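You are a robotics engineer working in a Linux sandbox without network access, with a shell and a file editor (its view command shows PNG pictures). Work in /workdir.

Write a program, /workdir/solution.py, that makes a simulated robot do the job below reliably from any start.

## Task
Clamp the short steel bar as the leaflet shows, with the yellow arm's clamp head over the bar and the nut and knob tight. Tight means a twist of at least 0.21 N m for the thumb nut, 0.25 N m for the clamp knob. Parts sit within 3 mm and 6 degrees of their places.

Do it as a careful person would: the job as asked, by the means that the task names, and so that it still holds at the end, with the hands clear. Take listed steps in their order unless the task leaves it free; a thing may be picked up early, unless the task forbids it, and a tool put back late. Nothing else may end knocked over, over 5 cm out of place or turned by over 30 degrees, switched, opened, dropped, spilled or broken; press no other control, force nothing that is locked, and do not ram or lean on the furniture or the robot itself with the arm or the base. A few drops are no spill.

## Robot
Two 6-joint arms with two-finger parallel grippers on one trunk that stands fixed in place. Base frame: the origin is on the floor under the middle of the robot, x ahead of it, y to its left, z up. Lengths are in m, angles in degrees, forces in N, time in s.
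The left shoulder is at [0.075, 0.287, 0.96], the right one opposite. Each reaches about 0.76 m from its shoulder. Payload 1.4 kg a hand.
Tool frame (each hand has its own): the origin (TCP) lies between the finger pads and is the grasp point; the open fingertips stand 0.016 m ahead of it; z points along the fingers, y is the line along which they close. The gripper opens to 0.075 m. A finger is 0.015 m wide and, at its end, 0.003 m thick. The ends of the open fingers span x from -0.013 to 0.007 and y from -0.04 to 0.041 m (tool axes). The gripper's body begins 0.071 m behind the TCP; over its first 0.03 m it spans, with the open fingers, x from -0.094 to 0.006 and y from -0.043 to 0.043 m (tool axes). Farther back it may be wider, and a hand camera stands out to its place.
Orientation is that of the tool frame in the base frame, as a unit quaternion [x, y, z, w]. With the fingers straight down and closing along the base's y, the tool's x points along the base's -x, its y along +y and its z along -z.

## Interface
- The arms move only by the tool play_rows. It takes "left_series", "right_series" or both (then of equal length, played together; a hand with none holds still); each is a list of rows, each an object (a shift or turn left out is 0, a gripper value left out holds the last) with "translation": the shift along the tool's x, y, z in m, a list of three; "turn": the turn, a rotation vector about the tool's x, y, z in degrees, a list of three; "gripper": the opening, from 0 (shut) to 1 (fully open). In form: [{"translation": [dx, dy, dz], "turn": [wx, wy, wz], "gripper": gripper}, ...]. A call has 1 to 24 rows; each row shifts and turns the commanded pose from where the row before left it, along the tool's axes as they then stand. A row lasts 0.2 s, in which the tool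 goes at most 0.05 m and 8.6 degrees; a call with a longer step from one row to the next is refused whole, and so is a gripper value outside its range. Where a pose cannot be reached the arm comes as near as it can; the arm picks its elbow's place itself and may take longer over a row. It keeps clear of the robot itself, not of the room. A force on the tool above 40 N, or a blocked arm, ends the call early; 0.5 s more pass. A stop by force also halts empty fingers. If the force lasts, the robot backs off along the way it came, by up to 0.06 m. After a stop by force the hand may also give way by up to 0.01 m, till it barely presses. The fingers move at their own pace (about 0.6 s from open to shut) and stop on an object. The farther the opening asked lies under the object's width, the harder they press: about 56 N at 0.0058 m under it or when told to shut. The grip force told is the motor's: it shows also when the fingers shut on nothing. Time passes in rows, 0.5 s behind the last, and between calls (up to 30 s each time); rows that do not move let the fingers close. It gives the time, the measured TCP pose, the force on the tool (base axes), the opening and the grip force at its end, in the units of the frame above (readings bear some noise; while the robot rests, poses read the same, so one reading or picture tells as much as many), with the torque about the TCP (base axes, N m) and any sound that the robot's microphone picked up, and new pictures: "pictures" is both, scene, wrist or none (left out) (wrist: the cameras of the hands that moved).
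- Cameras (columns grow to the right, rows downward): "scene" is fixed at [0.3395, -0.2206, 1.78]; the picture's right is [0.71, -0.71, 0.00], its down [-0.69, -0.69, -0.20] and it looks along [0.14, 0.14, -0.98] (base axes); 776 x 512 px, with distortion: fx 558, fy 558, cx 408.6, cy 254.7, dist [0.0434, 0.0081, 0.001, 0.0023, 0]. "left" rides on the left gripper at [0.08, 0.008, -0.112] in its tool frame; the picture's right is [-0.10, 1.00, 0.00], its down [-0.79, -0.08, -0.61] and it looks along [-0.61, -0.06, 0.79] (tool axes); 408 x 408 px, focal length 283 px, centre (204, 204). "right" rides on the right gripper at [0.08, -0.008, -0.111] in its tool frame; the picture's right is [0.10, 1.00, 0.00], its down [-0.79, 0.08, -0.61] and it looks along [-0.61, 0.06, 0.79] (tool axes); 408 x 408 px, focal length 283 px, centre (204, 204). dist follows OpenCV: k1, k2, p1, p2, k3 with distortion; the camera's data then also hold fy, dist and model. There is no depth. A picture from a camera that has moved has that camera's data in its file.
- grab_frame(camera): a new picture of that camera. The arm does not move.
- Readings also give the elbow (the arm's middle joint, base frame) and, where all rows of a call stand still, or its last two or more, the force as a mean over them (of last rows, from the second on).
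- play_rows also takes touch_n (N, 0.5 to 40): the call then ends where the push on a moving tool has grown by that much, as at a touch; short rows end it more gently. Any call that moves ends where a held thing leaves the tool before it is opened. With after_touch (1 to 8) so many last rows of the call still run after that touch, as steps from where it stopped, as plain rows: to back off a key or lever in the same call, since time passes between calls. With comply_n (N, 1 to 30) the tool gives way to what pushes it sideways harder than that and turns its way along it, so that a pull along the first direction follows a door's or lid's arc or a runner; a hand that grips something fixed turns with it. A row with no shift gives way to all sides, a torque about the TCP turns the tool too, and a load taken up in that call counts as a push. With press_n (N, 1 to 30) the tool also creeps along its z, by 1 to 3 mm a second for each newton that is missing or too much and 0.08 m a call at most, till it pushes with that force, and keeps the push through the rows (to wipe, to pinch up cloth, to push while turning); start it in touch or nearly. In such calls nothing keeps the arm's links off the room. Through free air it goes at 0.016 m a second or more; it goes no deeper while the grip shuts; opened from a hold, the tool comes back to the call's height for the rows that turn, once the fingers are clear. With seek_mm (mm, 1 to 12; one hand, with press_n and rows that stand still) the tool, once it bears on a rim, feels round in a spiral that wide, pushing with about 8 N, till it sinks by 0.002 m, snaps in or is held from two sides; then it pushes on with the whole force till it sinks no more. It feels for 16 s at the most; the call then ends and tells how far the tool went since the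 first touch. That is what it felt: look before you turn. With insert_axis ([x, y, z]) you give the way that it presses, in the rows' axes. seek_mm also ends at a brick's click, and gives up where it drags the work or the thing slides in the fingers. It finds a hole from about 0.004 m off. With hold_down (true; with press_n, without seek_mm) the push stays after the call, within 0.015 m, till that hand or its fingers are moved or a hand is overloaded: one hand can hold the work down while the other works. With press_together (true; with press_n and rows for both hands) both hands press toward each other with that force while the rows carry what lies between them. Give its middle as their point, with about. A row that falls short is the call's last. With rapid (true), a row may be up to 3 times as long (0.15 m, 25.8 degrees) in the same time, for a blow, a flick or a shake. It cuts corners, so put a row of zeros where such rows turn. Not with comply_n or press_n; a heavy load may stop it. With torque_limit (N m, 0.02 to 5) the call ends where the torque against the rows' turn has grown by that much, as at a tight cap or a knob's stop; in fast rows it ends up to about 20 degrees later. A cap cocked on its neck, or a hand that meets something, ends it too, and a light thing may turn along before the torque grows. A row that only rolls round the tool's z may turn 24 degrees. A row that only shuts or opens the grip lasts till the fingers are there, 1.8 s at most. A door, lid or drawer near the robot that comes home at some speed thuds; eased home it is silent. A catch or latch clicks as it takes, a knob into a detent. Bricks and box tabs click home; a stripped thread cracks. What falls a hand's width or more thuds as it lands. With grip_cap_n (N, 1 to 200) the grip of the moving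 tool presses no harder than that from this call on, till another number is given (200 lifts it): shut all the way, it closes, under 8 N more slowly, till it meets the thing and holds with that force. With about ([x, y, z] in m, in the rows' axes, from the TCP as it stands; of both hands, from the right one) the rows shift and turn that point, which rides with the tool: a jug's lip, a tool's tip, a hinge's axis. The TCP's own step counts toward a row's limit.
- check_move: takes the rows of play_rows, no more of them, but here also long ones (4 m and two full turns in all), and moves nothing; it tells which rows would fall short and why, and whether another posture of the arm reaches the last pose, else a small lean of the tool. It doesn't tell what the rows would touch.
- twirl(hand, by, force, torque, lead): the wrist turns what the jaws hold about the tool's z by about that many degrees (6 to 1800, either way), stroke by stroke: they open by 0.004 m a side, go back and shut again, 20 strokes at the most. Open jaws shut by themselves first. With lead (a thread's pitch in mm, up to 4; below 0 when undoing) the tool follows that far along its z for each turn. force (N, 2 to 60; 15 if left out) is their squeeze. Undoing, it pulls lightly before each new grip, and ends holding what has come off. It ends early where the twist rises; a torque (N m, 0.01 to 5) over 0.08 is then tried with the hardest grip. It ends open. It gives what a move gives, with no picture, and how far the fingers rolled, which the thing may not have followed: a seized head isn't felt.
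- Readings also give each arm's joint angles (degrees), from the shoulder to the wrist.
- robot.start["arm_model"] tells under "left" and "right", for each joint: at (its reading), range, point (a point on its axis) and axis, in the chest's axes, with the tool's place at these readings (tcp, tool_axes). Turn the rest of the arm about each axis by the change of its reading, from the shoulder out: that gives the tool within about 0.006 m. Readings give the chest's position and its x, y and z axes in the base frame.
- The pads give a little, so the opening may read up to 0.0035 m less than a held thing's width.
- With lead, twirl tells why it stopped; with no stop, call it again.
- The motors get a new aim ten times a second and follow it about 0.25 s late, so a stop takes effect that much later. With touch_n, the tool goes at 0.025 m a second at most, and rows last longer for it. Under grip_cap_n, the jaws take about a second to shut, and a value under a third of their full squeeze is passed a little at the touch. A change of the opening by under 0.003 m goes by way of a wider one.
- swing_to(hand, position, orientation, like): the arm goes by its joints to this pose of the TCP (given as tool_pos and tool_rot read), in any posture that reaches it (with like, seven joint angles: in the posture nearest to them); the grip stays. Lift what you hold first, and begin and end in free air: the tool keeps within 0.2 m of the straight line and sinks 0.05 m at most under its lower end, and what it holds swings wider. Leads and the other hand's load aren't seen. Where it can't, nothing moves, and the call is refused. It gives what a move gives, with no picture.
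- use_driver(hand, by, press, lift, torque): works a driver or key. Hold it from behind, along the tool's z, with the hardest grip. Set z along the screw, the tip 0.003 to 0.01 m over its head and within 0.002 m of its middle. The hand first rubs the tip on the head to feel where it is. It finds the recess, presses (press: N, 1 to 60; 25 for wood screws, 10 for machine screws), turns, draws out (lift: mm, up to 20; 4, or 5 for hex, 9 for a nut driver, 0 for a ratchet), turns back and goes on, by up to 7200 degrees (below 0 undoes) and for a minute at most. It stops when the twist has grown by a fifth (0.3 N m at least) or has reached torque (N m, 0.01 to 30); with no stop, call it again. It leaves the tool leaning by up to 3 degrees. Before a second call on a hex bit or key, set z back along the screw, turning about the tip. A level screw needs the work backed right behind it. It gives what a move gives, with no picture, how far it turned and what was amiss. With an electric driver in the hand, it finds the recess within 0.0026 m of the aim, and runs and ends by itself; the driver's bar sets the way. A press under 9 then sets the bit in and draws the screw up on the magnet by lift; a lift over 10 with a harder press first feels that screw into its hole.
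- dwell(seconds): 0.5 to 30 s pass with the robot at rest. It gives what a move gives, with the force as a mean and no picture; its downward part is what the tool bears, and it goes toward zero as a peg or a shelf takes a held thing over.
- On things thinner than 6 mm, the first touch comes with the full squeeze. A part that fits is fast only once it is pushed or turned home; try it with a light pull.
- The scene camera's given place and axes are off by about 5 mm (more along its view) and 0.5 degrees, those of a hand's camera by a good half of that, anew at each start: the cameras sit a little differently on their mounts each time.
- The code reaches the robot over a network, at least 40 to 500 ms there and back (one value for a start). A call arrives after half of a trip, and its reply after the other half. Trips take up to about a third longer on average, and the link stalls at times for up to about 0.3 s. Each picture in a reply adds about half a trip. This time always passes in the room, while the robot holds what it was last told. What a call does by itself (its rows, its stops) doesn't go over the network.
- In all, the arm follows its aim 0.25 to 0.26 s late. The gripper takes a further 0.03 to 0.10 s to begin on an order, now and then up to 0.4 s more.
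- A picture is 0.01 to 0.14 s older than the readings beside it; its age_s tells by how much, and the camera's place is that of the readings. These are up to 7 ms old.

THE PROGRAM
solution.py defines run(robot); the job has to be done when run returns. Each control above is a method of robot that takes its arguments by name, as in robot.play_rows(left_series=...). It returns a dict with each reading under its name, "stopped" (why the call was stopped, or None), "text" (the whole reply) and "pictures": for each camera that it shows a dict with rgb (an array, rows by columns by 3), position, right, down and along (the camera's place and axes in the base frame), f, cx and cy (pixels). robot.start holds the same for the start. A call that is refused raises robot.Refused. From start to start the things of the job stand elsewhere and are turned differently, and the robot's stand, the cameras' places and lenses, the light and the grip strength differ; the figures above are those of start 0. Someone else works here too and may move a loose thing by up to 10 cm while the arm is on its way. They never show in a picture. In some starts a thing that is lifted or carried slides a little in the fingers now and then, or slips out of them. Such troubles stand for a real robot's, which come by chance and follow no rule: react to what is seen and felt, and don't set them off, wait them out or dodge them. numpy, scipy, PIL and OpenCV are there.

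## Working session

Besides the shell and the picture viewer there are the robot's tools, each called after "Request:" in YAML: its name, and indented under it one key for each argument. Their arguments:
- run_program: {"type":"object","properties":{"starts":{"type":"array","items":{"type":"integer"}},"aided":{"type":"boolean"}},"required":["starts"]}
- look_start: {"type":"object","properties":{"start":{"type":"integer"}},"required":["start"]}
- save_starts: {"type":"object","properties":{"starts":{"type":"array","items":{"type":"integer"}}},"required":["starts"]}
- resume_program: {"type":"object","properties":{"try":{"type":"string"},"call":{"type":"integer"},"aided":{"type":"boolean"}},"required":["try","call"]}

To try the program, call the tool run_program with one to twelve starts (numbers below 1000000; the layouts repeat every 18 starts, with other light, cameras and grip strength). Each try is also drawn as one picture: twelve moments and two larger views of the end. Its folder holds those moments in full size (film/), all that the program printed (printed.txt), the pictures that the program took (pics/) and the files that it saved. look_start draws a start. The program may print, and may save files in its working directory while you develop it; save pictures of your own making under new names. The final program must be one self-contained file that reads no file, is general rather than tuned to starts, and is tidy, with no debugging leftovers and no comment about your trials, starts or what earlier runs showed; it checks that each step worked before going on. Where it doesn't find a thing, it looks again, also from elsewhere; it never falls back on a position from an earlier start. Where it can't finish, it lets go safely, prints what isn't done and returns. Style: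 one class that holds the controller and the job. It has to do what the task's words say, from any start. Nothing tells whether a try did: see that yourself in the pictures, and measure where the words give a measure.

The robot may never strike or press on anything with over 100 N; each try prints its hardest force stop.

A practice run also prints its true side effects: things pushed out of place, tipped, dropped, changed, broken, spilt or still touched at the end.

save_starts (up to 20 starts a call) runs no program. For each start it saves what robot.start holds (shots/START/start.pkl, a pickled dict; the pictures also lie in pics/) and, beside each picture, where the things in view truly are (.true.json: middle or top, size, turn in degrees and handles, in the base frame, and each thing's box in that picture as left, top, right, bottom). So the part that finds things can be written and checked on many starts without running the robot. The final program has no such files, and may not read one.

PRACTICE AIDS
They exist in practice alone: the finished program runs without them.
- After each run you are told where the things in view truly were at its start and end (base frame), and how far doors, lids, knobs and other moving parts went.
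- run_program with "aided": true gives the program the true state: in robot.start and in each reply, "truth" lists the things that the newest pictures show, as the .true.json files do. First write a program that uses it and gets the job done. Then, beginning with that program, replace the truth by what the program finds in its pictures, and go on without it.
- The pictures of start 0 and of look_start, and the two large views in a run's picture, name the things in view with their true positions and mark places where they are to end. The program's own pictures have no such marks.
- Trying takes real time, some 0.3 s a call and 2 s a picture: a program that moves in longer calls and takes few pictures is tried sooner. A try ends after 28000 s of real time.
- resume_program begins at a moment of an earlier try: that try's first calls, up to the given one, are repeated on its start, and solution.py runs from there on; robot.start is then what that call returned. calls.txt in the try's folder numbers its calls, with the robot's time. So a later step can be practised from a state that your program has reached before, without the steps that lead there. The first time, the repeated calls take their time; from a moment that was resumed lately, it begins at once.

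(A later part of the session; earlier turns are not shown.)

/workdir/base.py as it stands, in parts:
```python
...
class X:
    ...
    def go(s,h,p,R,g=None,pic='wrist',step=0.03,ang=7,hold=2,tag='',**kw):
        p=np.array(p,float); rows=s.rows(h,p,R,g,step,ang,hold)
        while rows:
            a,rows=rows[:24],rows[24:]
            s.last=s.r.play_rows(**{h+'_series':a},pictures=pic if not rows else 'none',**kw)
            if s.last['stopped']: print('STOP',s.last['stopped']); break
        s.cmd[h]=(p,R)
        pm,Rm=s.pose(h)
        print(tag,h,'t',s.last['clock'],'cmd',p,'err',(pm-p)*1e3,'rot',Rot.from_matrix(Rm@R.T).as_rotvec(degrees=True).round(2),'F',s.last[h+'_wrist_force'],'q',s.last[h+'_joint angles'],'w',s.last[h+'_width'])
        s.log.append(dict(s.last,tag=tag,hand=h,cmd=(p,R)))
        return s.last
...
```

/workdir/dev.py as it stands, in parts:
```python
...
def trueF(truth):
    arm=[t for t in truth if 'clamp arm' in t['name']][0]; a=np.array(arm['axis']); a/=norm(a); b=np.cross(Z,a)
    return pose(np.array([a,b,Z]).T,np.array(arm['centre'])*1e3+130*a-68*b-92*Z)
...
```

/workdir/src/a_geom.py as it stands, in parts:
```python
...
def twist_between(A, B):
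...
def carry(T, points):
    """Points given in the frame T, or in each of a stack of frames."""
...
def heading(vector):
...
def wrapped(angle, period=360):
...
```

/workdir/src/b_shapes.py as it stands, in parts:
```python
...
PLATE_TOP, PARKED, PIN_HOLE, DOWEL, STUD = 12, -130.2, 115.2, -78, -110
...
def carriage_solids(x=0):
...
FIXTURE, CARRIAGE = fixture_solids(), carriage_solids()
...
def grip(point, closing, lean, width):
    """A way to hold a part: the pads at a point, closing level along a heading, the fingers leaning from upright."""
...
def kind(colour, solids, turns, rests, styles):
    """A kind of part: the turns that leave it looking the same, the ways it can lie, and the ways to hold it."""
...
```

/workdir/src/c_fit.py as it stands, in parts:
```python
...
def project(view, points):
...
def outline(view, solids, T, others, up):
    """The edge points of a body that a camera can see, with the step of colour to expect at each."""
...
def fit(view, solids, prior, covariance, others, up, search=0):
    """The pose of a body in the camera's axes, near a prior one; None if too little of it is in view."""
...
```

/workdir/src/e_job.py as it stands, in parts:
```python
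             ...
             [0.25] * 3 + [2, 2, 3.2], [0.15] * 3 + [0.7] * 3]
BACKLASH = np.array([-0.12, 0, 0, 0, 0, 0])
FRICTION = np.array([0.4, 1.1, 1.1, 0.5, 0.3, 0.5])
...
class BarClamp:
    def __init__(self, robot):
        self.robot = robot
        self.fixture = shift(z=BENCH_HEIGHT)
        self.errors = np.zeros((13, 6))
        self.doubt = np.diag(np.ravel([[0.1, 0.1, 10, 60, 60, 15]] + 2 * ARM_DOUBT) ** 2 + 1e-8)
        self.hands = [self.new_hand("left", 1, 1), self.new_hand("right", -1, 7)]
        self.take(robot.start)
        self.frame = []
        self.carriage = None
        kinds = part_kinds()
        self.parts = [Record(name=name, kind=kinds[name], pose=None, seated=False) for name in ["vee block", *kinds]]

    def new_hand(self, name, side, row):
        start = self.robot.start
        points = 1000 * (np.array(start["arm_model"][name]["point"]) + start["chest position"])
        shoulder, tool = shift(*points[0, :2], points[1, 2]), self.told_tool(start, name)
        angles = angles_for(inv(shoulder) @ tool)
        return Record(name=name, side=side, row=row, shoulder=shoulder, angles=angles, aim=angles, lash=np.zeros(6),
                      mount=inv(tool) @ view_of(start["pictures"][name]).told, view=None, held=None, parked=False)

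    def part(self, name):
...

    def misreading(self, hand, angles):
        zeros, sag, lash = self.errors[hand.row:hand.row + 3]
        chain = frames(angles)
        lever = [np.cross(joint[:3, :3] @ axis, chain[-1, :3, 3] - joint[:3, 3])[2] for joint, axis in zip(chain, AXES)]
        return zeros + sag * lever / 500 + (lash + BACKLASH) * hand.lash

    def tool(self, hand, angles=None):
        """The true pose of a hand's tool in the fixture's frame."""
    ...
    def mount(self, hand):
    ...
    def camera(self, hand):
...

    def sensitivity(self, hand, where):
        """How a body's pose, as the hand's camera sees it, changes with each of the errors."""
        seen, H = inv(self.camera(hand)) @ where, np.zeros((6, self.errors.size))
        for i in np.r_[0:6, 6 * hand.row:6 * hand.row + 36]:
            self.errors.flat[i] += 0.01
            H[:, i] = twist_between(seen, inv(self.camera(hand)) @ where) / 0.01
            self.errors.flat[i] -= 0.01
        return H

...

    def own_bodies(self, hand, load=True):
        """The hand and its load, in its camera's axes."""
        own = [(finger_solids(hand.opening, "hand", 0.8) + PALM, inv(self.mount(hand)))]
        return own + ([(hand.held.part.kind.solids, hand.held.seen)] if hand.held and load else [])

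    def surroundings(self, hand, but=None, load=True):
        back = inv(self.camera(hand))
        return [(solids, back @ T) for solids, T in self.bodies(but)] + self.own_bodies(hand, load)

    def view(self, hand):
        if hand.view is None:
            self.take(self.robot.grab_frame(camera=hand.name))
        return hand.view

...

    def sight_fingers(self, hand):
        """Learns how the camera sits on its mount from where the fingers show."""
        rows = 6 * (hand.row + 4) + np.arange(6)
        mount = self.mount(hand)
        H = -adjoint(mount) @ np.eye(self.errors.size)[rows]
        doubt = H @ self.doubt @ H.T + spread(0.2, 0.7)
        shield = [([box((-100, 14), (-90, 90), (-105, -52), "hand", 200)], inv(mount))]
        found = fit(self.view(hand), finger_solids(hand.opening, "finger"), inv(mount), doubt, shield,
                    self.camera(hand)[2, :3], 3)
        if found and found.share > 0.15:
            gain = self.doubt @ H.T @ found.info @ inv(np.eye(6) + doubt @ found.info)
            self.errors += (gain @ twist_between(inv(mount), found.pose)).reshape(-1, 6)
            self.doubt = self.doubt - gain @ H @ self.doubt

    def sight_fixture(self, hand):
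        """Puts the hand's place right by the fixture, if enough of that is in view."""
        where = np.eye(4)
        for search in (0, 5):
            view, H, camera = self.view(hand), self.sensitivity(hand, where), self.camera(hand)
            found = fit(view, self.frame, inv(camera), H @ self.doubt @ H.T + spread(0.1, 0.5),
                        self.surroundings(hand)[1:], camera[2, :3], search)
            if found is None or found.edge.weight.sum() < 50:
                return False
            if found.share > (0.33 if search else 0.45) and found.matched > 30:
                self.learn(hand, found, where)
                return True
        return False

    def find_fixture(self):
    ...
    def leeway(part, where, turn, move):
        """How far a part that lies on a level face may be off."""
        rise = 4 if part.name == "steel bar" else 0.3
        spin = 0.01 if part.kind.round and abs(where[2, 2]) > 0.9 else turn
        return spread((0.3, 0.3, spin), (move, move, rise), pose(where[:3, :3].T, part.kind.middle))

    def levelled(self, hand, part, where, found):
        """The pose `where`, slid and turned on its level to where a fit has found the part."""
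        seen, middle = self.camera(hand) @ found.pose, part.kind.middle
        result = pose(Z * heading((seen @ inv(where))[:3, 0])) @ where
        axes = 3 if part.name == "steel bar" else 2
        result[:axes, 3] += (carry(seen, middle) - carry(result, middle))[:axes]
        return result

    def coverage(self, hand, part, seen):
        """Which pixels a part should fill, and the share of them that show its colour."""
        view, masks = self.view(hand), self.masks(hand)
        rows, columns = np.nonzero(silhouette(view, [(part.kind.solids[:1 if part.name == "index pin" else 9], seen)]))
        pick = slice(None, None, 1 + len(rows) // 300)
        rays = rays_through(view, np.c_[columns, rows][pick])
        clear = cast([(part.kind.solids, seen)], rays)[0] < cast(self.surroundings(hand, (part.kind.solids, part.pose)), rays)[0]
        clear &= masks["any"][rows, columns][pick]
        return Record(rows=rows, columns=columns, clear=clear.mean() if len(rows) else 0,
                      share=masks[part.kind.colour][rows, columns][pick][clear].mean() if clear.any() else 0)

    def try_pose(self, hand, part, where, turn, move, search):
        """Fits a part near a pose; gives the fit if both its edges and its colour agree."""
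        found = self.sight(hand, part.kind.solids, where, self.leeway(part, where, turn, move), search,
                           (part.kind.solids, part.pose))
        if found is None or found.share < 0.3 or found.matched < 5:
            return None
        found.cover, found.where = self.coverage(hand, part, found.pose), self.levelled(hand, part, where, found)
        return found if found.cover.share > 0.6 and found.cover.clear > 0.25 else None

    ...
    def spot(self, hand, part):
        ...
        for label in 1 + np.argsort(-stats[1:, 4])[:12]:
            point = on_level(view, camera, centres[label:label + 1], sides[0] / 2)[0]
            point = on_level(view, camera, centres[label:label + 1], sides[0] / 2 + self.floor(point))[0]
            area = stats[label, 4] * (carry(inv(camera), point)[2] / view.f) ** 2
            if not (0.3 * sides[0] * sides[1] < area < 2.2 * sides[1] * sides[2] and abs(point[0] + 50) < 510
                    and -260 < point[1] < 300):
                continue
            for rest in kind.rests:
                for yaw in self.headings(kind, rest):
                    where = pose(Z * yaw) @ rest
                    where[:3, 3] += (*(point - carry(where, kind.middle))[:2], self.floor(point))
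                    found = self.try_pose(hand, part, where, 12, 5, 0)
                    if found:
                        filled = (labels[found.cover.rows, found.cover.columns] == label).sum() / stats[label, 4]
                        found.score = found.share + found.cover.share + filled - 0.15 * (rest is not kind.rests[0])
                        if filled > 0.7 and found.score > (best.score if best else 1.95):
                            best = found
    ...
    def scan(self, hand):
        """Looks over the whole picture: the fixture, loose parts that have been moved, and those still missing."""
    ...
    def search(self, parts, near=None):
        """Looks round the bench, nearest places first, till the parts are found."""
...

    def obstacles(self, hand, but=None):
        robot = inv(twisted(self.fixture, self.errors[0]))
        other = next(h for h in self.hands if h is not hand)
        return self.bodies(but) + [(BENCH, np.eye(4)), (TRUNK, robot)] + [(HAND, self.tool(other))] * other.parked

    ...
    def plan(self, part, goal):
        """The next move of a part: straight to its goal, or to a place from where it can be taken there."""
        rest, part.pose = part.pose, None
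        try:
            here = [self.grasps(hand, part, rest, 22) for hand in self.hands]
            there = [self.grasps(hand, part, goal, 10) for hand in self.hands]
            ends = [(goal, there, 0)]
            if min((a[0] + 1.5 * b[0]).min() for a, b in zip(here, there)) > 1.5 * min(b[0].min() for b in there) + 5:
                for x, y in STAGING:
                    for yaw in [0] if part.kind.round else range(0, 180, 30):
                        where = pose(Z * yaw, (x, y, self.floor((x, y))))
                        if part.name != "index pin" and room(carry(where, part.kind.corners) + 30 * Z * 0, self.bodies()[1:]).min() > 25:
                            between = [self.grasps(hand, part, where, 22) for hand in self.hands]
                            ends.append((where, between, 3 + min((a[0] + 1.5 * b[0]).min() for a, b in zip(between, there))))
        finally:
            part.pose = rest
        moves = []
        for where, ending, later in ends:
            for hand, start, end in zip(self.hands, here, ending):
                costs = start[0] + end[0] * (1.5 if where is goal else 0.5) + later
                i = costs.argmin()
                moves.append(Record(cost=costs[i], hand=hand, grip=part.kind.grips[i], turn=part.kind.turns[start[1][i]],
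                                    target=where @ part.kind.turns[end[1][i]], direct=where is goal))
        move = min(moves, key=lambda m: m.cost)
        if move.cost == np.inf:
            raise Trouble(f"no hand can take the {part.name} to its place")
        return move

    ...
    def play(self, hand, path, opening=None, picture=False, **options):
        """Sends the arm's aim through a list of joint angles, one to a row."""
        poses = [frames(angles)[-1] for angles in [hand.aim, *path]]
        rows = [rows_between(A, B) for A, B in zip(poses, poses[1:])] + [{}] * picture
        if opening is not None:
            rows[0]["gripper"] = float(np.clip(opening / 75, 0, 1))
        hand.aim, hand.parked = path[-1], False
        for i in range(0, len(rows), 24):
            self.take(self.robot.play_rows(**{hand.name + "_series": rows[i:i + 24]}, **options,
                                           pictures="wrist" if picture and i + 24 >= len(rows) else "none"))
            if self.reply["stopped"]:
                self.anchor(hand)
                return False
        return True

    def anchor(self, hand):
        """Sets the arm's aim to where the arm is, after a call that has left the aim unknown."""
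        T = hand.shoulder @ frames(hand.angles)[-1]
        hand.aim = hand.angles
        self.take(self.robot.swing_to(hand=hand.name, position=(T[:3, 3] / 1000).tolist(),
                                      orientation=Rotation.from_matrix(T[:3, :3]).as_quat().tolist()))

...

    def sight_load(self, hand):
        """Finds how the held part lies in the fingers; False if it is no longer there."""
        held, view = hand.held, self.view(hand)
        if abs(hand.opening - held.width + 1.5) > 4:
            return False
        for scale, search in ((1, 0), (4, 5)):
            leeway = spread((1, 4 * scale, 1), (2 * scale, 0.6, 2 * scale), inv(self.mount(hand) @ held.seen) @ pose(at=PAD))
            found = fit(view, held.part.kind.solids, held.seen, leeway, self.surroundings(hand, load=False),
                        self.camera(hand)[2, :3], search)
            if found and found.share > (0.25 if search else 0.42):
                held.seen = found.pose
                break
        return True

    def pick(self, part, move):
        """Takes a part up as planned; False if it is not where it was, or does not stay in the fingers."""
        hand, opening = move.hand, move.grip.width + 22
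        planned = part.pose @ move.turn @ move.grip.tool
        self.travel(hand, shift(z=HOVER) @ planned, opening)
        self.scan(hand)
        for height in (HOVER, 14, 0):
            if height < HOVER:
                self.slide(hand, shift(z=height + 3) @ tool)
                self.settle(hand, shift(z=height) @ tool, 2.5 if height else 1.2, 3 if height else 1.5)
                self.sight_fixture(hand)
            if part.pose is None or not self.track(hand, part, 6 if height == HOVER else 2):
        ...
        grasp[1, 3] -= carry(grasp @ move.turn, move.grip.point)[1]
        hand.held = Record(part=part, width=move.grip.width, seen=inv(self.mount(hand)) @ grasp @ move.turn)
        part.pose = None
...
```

```bash
cd /workdir; cat > harness.py <<'E'
"""Development wrapper: logs, overlay pictures, checkpoints.  cfg.py says what to do."""
from dev import *
import functools, traceback
class Proxy:
    def __init__(s, robot, log): s.r=robot; s.start=robot.start; s.Refused=robot.Refused; s.n=0; s.log=log
    def __getattr__(s,k):
        f=getattr(s.r,k)
        def g(**kw):
            try: r=f(**kw)
            except s.Refused as e: s.log(f'REFUSED {k} {e}'); raise
            s.n+=1; r['_call']=k; r['_kw']=kw; return r
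        return g
def fmt(x):
    if isinstance(x,np.ndarray):
        if x.shape==(4,4): return '<%.1f %.1f %.1f y%.0f t%.0f>'%(*x[:3,3],heading(x[:3,0]),np.degrees(np.arccos(min(1,abs(x[2,2])))))
        return str(x.round(1)) if x.size<9 else '[..]'
    if isinstance(x,Record):
        if hasattr(x,'name'): return x.name
        if hasattr(x,'direct'): return f'move({x.hand.name} lean{x.grip.lean} w{x.grip.width} cost{x.cost:.1f} to{fmt(x.target)} {"direct" if x.direct else "relay"})'
        if hasattr(x,'share'): return 'fit(%.2f %.0f)'%(x.share,getattr(x,'matched',0))
        return 'rec'
    if isinstance(x,float): return '%.2f'%x
    if isinstance(x,(list,tuple)): return '['+','.join(fmt(i) for i in x[:4])+']'
    if callable(x): return 'fn'
    return str(x)
NAMES={'steel bar':'short steel bar','ram':'small ram'}
QUIET={'take','told_tool','shoulder','misreading','tool','mount','camera','angles','sensitivity','learn','bodies','own_bodies','surroundings','view','masks','sight','leeway','levelled','coverage','try_pose','floor','headings','obstacles','gaps','costs','grasps','play','glide','line','new_hand','part','spot','jaws','slide','load','holding','carried','ways','rest_height'}
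class Dev(BarClamp):
    def __init__(s,robot,verbose=1):
        s.f=open('out.txt','w',buffering=1); s.depth=0; s.F=None; s.truth={}; s.verbose=verbose; s.base=0; s.t0=time.process_time()
        os.makedirs('dbg',exist_ok=True); os.makedirs('ck',exist_ok=True)
        super().__init__(Proxy(robot,s.log))
    def log(s,*a): print(' '*s.depth+' '.join(fmt(x) for x in a),file=s.f)
    def n(s): return s.robot.n+s.base
    def overlay(s,h):
        v=h.view; k=2
        im=cv2.resize((255*(v.rgb[...,::-1]/255)**.75).astype(np.uint8),None,fx=k,fy=k,interpolation=cv2.INTER_CUBIC)
        bs=s.surroundings(h); up=s.camera(h)[2,:3]
        for i,(so,T) in enumerate(bs):
            if not len(so) or so[0].colour=='hand': continue
            try: e=outline(v,so,T,bs[:i]+bs[i+1:],up)
            except Exception: continue
            for p in project(v,carry(T,e.points)): cv2.circle(im,tuple((((p+.5)*k-.5)*16).astype(int)),12,(255,255,0),-1,cv2.LINE_AA,4)
        im=im[::-1,::-1].copy(); cv2.putText(im,f'{s.n()} {h.name}',(5,20),0,.7,(255,255,255),2)
        cv2.imwrite(f'dbg/{s.n():04d}{h.name[0]}.jpg',im)
        s.save(f'v{s.n():04d}{h.name[0]}',h)
    def take(s,r):
        if hasattr(s,'parts'):
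            s.n_=s.robot.n; s.robot.n-=1
            for h in s.hands:
                if h.view is not None: s.overlay(h)
            s.robot.n=s.n_
        super().take(r)
        if r.get('truth'):
            th=r['truth']['things'] if isinstance(r['truth'],dict) else r['truth']
            if s.F is None and any('clamp arm' in t['name'] and t['now']==0 for t in th): s.F=trueF(th)
            s.truth=th
        if '_call' in r:
            extra=[l for l in r['text'].split('\n') if not l.startswith(('clock','left_','right_','chest')) and l.strip() and 'picture' not in l.lower()]
            kw={k:v for k,v in r['_kw'].items() if k not in('left_series','right_series','pictures','position','orientation','hand','camera')}
            if r['stopped'] or kw or s.verbose>1 or r['_call'] not in ('play_rows','grab_frame'):
                hn=r['_kw'].get('hand') or r['_kw'].get('camera') or ('left' if 'left_series' in r['_kw'] else 'right'); h=s.hands[hn=='right']
                s.log(f'#{s.n()} {r["_call"]}',kw or '',s.tool(h),'F',np.array(r[hn+'_wrist_force']),'w%.1f'%h.opening,r['stopped'] or '',' | '.join(extra)[:300])
            elif any('sound' in l.lower() for l in extra): s.log(f'#{s.n()}',' | '.join(extra)[:200])
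        return r
    def true_error(s,part,T):
        """estimate minus truth"""
        if s.F is None: return ''
        c=carry(T,part.kind.middle); ts=[t for t in s.truth if t['name']==NAMES.get(part.name,part.name)]
        if not ts: return ''
        t=min(ts,key=lambda t:norm(carry(inv(s.F),np.array(t['centre'])*1e3)-c)); tc=carry(inv(s.F),np.array(t['centre'])*1e3)
        return 'true %s y%.0f t%d err %s'%(tc.round(1),wrapped(t['yaw']-heading(s.F[:3,0])),t['tilt'],(c-tc).round(1))
    def accept(s,h,p,f):
        super().accept(h,p,f); s.log('=',p,p.pose,'sh%.2f cov%.2f sc%.2f'%(f.share,f.cover.share,getattr(f,'score',0)),s.true_error(p,p.pose))
    def learn(s,h,f,where,*a):
        t=s.tool(h); super().learn(h,f,where,*a)
        if not a: s.log('fix',f,'tool moved',s.tool(h)[:3,3]-t[:3,3])
    def sight_load(s,h,*a,**k):
        r=super().sight_load(h,*a,**k); T=s.camera(h)@h.held.seen
        s.log('load',T,'inhand',twist_between(inv(h.held.grip.tool),s.mount(h)@h.held.seen),'w%.1f'%h.opening,s.true_error(h.held.part,T)); return r
    def save(s,name,viewer=None):
        def hand(h):
            d=dict(vars(h))
            d['view']=None if h is not viewer else Record(**{k:(v.astype(np.float16) if k=='rgb' else v) for k,v in vars(h.view).items() if k!='masks'})
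            if h.held: d['held']=dict(vars(h.held),part=[p is h.held.part for p in s.parts].index(True))
            return d
        d={k:v for k,v in vars(s).items() if k not in('f','robot','hands','parts','reply','depth','verbose','t0','frame')}
        d.update(base=s.n(),_hands=[hand(h) for h in s.hands],_parts=[{k:v for k,v in vars(p).items() if k!='kind'} for p in s.parts],_frame=len(s.frame))
        pickle.dump(d,open(f'ck/{name}.pkl','wb'))
    def restore(s,path):
        d=pickle.load(open(path,'rb'))
        for p,q in zip(s.parts,d.pop('_parts')): vars(p).update(q)
        for h,q in zip(s.hands,d.pop('_hands')):
            vars(h).update(q)
            if h.view is not None: h.view.rgb=h.view.rgb.astype(np.float32)
            if h.held: h.held=Record(**dict(q['held'],part=s.parts[q['held']['part']]))
        n=d.pop('_frame'); vars(s).update(d)
        s.frame=[] if not n else FIXTURE if s.carriage is not None else FIXTURE+carriage_solids(s.station)
    def mark(s,name):
        s.save(name); s.log(f'=== CHECKPOINT {name} call {s.n()} clock {s.reply["clock"]} cpu {time.process_time()-s.t0:.0f}')
def wrap(name,f):
    @functools.wraps(f)
    def g(s,*a,**k):
        s.log(f'>{name}',*a,*[f'{x}={fmt(y)}' for x,y in k.items()],f'@{s.n()}') if name not in BRIEF else None
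        s.depth+=1; t=time.process_time()
        try: r=f(s,*a,**k)
        finally: s.depth-=1
        t=time.process_time()-t
        if name in BRIEF:
            if name=='settle': s.log(f'settle {r} @{s.n()}',s.tool(a[0])[:3,3]-a[1][:3,3])
            elif name=='travel': s.log(f'travel @{s.n()}',a[0],a[1],r)
            elif r is False or t>3: s.log(name,*a[1:2],r,f'@{s.n()} {t:.1f}s')
        elif r is not None or t>3: s.log(f'<{name}',r,f'{t:.1f}s')
        return r
    return g
BRIEF={'settle','travel','accept','sight_fixture','sight_fingers','track','sight_load','scan','anchor','park'}
for name,f in vars(BarClamp).items():
    if callable(f) and not isinstance(f,staticmethod) and not name.startswith('_') and name not in QUIET: setattr(Dev,name,wrap(name,getattr(Dev,name)))
def offline(path):
    class R: start=pickle.load(open('/workdir/shots/0/start.pkl','rb')); Refused=Exception
    cwd=os.getcwd(); os.makedirs('/tmp/off',exist_ok=True); os.chdir('/tmp/off'); s=Dev(R()); os.chdir(cwd); s.f=sys.stdout
    if path: s.restore(path)
    return s
def run(robot):
    g=dict(globals()); exec(open('/workdir/cfg.py').read(),g)
    start=robot.start
    if g.get('RESUME'):
        class R:
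            start=pickle.load(open('/workdir/shots/0/start.pkl','rb')); Refused=robot.Refused
            def __getattr__(s,k): return getattr(robot,k)
        s=Dev(R(),g.get('VERBOSE',1)); s.restore(g['RESUME']); s.reply=start
    else: s=Dev(robot,g.get('VERBOSE',1))
    try: g['job'](s)
    except Exception: s.log(traceback.format_exc()); print(traceback.format_exc()[-600:])
    for h in s.hands:
        if h.view is not None: s.overlay(h)
    s.mark('end')
E
cat > solution.py <<'E'
import sys; sys.path.insert(0,'/workdir')
from harness import run
E
cat > cfg.py <<'E'
def job(s):
    s.find_fixture(); s.mark('fixture')
    for h in s.hands:
        if h.view: s.scan(h)
    s.search(s.parts); s.mark('found')
E
python3 - <<'E'
import re
s=open('/workdir/src/e_job.py').read()
s=s.replace("BACKLASH = np.array([-0.12, 0, 0, 0, 0, 0])","BACKLASH = np.array([-0.14, -0.04, 0, -0.03, -0.07, -0.03])")
s=s.replace("        self.carriage = None\n","        self.carriage = None\n        self.station = PARKED\n")
s=s.replace(" + 30 * Z * 0","")
s=s.replace("hand.held = Record(part=part, width=move.grip.width, seen","hand.held = Record(part=part, grip=move.grip, seen").replace("held.width + 1.5","held.grip.width + 1.5")
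open('/workdir/src/e_job.py','w').write(s)
E
cat > t.py <<'E'
from harness import *
for k in range(0,18,2):
    class R: start=pickle.load(open(f'/workdir/shots/{k}/start.pkl','rb')); Refused=Exception
    os.makedirs('/tmp/off',exist_ok=True); os.chdir('/tmp/off'); s=Dev(R()); s.f=sys.stdout
    th=sum([json.load(open(f'/workdir/shots/{k}/pics/000_{c}.true.json'))['things'] for c in('scene','left','right')],[])
    s.truth=th; s.F=trueF(th); print('start',k)
    try:
        s.find_fixture()
        for h in s.hands: s.scan(h)
    except AttributeError as e: print(e)
E
python3 t.py 2>&1 | head -150
```

```text
start 0
>find_fixture @0
 fix fit(0.55 217) tool moved [9.3 5.  2.6]
  fix fit(0.55 216) tool moved [ 0. -0.  0.]
  = thumb nut <191.3 -103.6 0.0 y0 t0> sh0.47 cov0.60 sc2.07 true [ 189.6 -103.1    8. ] y35 t0 err [ 1.6 -0.5 -0.5]
  = vee block <-377.8 -42.8 0.0 y28 t0> sh0.63 cov0.81 sc2.44 true [-376.1  -42.3   15. ] y28 t0 err [-1.7 -0.5 -0.2]
  = vee block <-233.9 -115.1 0.0 y93 t0> sh0.60 cov0.93 sc2.54 true [-233.2 -114.4   15. ] y93 t0 err [-0.7 -0.7 -0.2]
scan None @0 20.2s
  fix fit(0.61 259) tool moved [-11.5 -24.6  -4. ]
  = holder <185.2 -0.5 0.0 y0 t0> sh0.77 cov0.82 sc2.60 
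  = index pin <155.8 -0.4 2.0 y0 t0> sh0.59 cov0.88 sc0.00 true [155.   -0.6  27. ] y0 t0 err [0.8 0.1 0. ]
scan None @0 9.9s
start 2
>find_fixture @0
 fix fit(0.63 318) tool moved [-3.6 -0.7  1.3]
  fix fit(0.63 318) tool moved [-0.  0. -0.]
  = clamp knob <145.7 -89.2 0.0 y0 t0> sh0.61 cov0.63 sc2.24 true [144.4 -87.6  14. ] y-158 t0 err [ 1.3 -1.6 -0.3]
  = end stop <-265.6 138.3 0.0 y115 t0> sh0.63 cov0.85 sc2.48 true [-264.4  138.7   13. ] y115 t0 err [-1.2 -0.4  0. ]
  = vee block <-361.9 53.7 0.0 y20 t0> sh0.59 cov0.95 sc2.54 true [-360.5   53.9   15. ] y20 t0 err [-1.4 -0.1 -0.2]
scan None @0 17.1s
  fix fit(0.61 39) tool moved [11.3 12.8  3.4]
scan None @0 6.9s
start 4
>find_fixture @0
 fix fit(0.62 316) tool moved [-8.8 -6.2  2.2]
  fix fit(0.62 316) tool moved [-0. -0. -0.]
  = end stop <-396.6 87.6 0.0 y33 t0> sh0.45 cov0.84 sc2.30 true [-395.2   88.5   13. ] y-147 t0 err [-1.4 -0.9  0. ]
  = vee block <-319.4 -4.4 0.0 y43 t0> sh0.61 cov0.90 sc2.51 true [-318.8   -3.4   15. ] y-137 t0 err [-0.6 -1.  -0.2]
  = vee block <-251.8 -133.6 0.0 y46 t0> sh0.35 cov0.97 sc2.31 true [-250.9 -132.1   15. ] y48 t0 err [-0.9 -1.5 -0.2]
scan None @0 34.3s
 sight_fixture False @0 0.1s
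  = clamp knob <115.3 53.0 0.0 y1 t0> sh0.53 cov0.62 sc2.14 true [124.6 123.2  14. ] y-28 t0 err [ -9.3 -70.1  -0.3]
  = index pin <32.2 17.5 22.9 y100 t90> sh0.79 cov0.84 sc2.41 true [155.    0.8  27. ] y0 t0 err [-98.2  21.2  -4.1]
scan None @0 5.7s
start 6
>find_fixture @0
 fix fit(0.61 318) tool moved [10.3  4.6  1.3]
  fix fit(0.61 318) tool moved [ 0.  0. -0.]
  = clamp knob <25.1 117.9 32.1 y-81 t90> sh0.46 cov0.65 sc1.96 true [302.  -23.2  14. ] y104 t0 err [-290.4  138.9   18.1]
  = thumb nut <132.3 -86.5 0.0 y0 t0> sh0.43 cov0.64 sc2.07 true [130.9 -85.4   8. ] y-162 t0 err [ 1.3 -1.  -0.5]
  = end stop <-365.0 122.5 0.0 y-4 t0> sh0.45 cov0.83 sc2.27 true [-364.1  122.4   13. ] y-5 t0 err [-1.   0.1  0. ]
  = vee block <-281.9 124.8 0.0 y-180 t0> sh0.70 cov0.96 sc2.66 true [-280.6  125.3   15. ] y1 t0 err [-1.3 -0.4 -0.2]
  = vee block <-308.8 -74.4 22.5 y65 t90> sh0.59 cov0.96 sc2.40 true [-303.2  -67.1   15. ] y67 t0 err [0.7 6.  7.5]
scan None @0 27.7s
  fix fit(0.64 41) tool moved [ -9.4 -15.5   0.8]
scan None @0 4.8s
start 8
>find_fixture @0
 fix fit(0.59 313) tool moved [-10.   -1.5   2.2]
  fix fit(0.59 313) tool moved [-0.  0. -0.]
  = thumb nut <125.9 -166.9 0.0 y0 t0> sh0.45 cov0.67 sc2.12 true [ 124.6 -165.3    8. ] y176 t0 err [ 1.3 -1.5 -0.5]
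  = end stop <-405.4 43.0 14.0 y110 t90> sh0.61 cov0.82 sc2.28 true [-409.3   56.    13. ] y111 t0 err [-0.5 -0.7  1. ]
  = vee block <-258.2 -113.7 0.0 y179 t0> sh0.56 cov0.98 sc2.54 true [-258.  -112.3   15. ] y-1 t0 err [-0.2 -1.3 -0.2]
  = vee block <-245.1 188.9 0.0 y-8 t0> sh0.68 cov0.94 sc2.62 true [-245.3  188.9   15. ] y172 t0 err [ 0.1  0.  -0.2]
scan None @0 21.8s
  fix fit(0.57 33) tool moved [12.1 13.  -1.2]
Traceback (most recent call last):
  File "/workdir/t.py", line 6, in <module>
    s.truth=th; s.F=trueF(th); print('start',k)
                    ~~~~~^^^^
  File "/workdir/dev.py", line 8, in trueF
    arm=[t for t in truth if 'clamp arm' in t['name']][0]; a=np.array(arm['axis']); a/=norm(a); b=np.cross(Z,a)
        ~~~~~~~~~~~~~~~~~~~~~~~~~~~~~~~~~~~~~~~~~~~~~~^^^
IndexError: list index out of range
```

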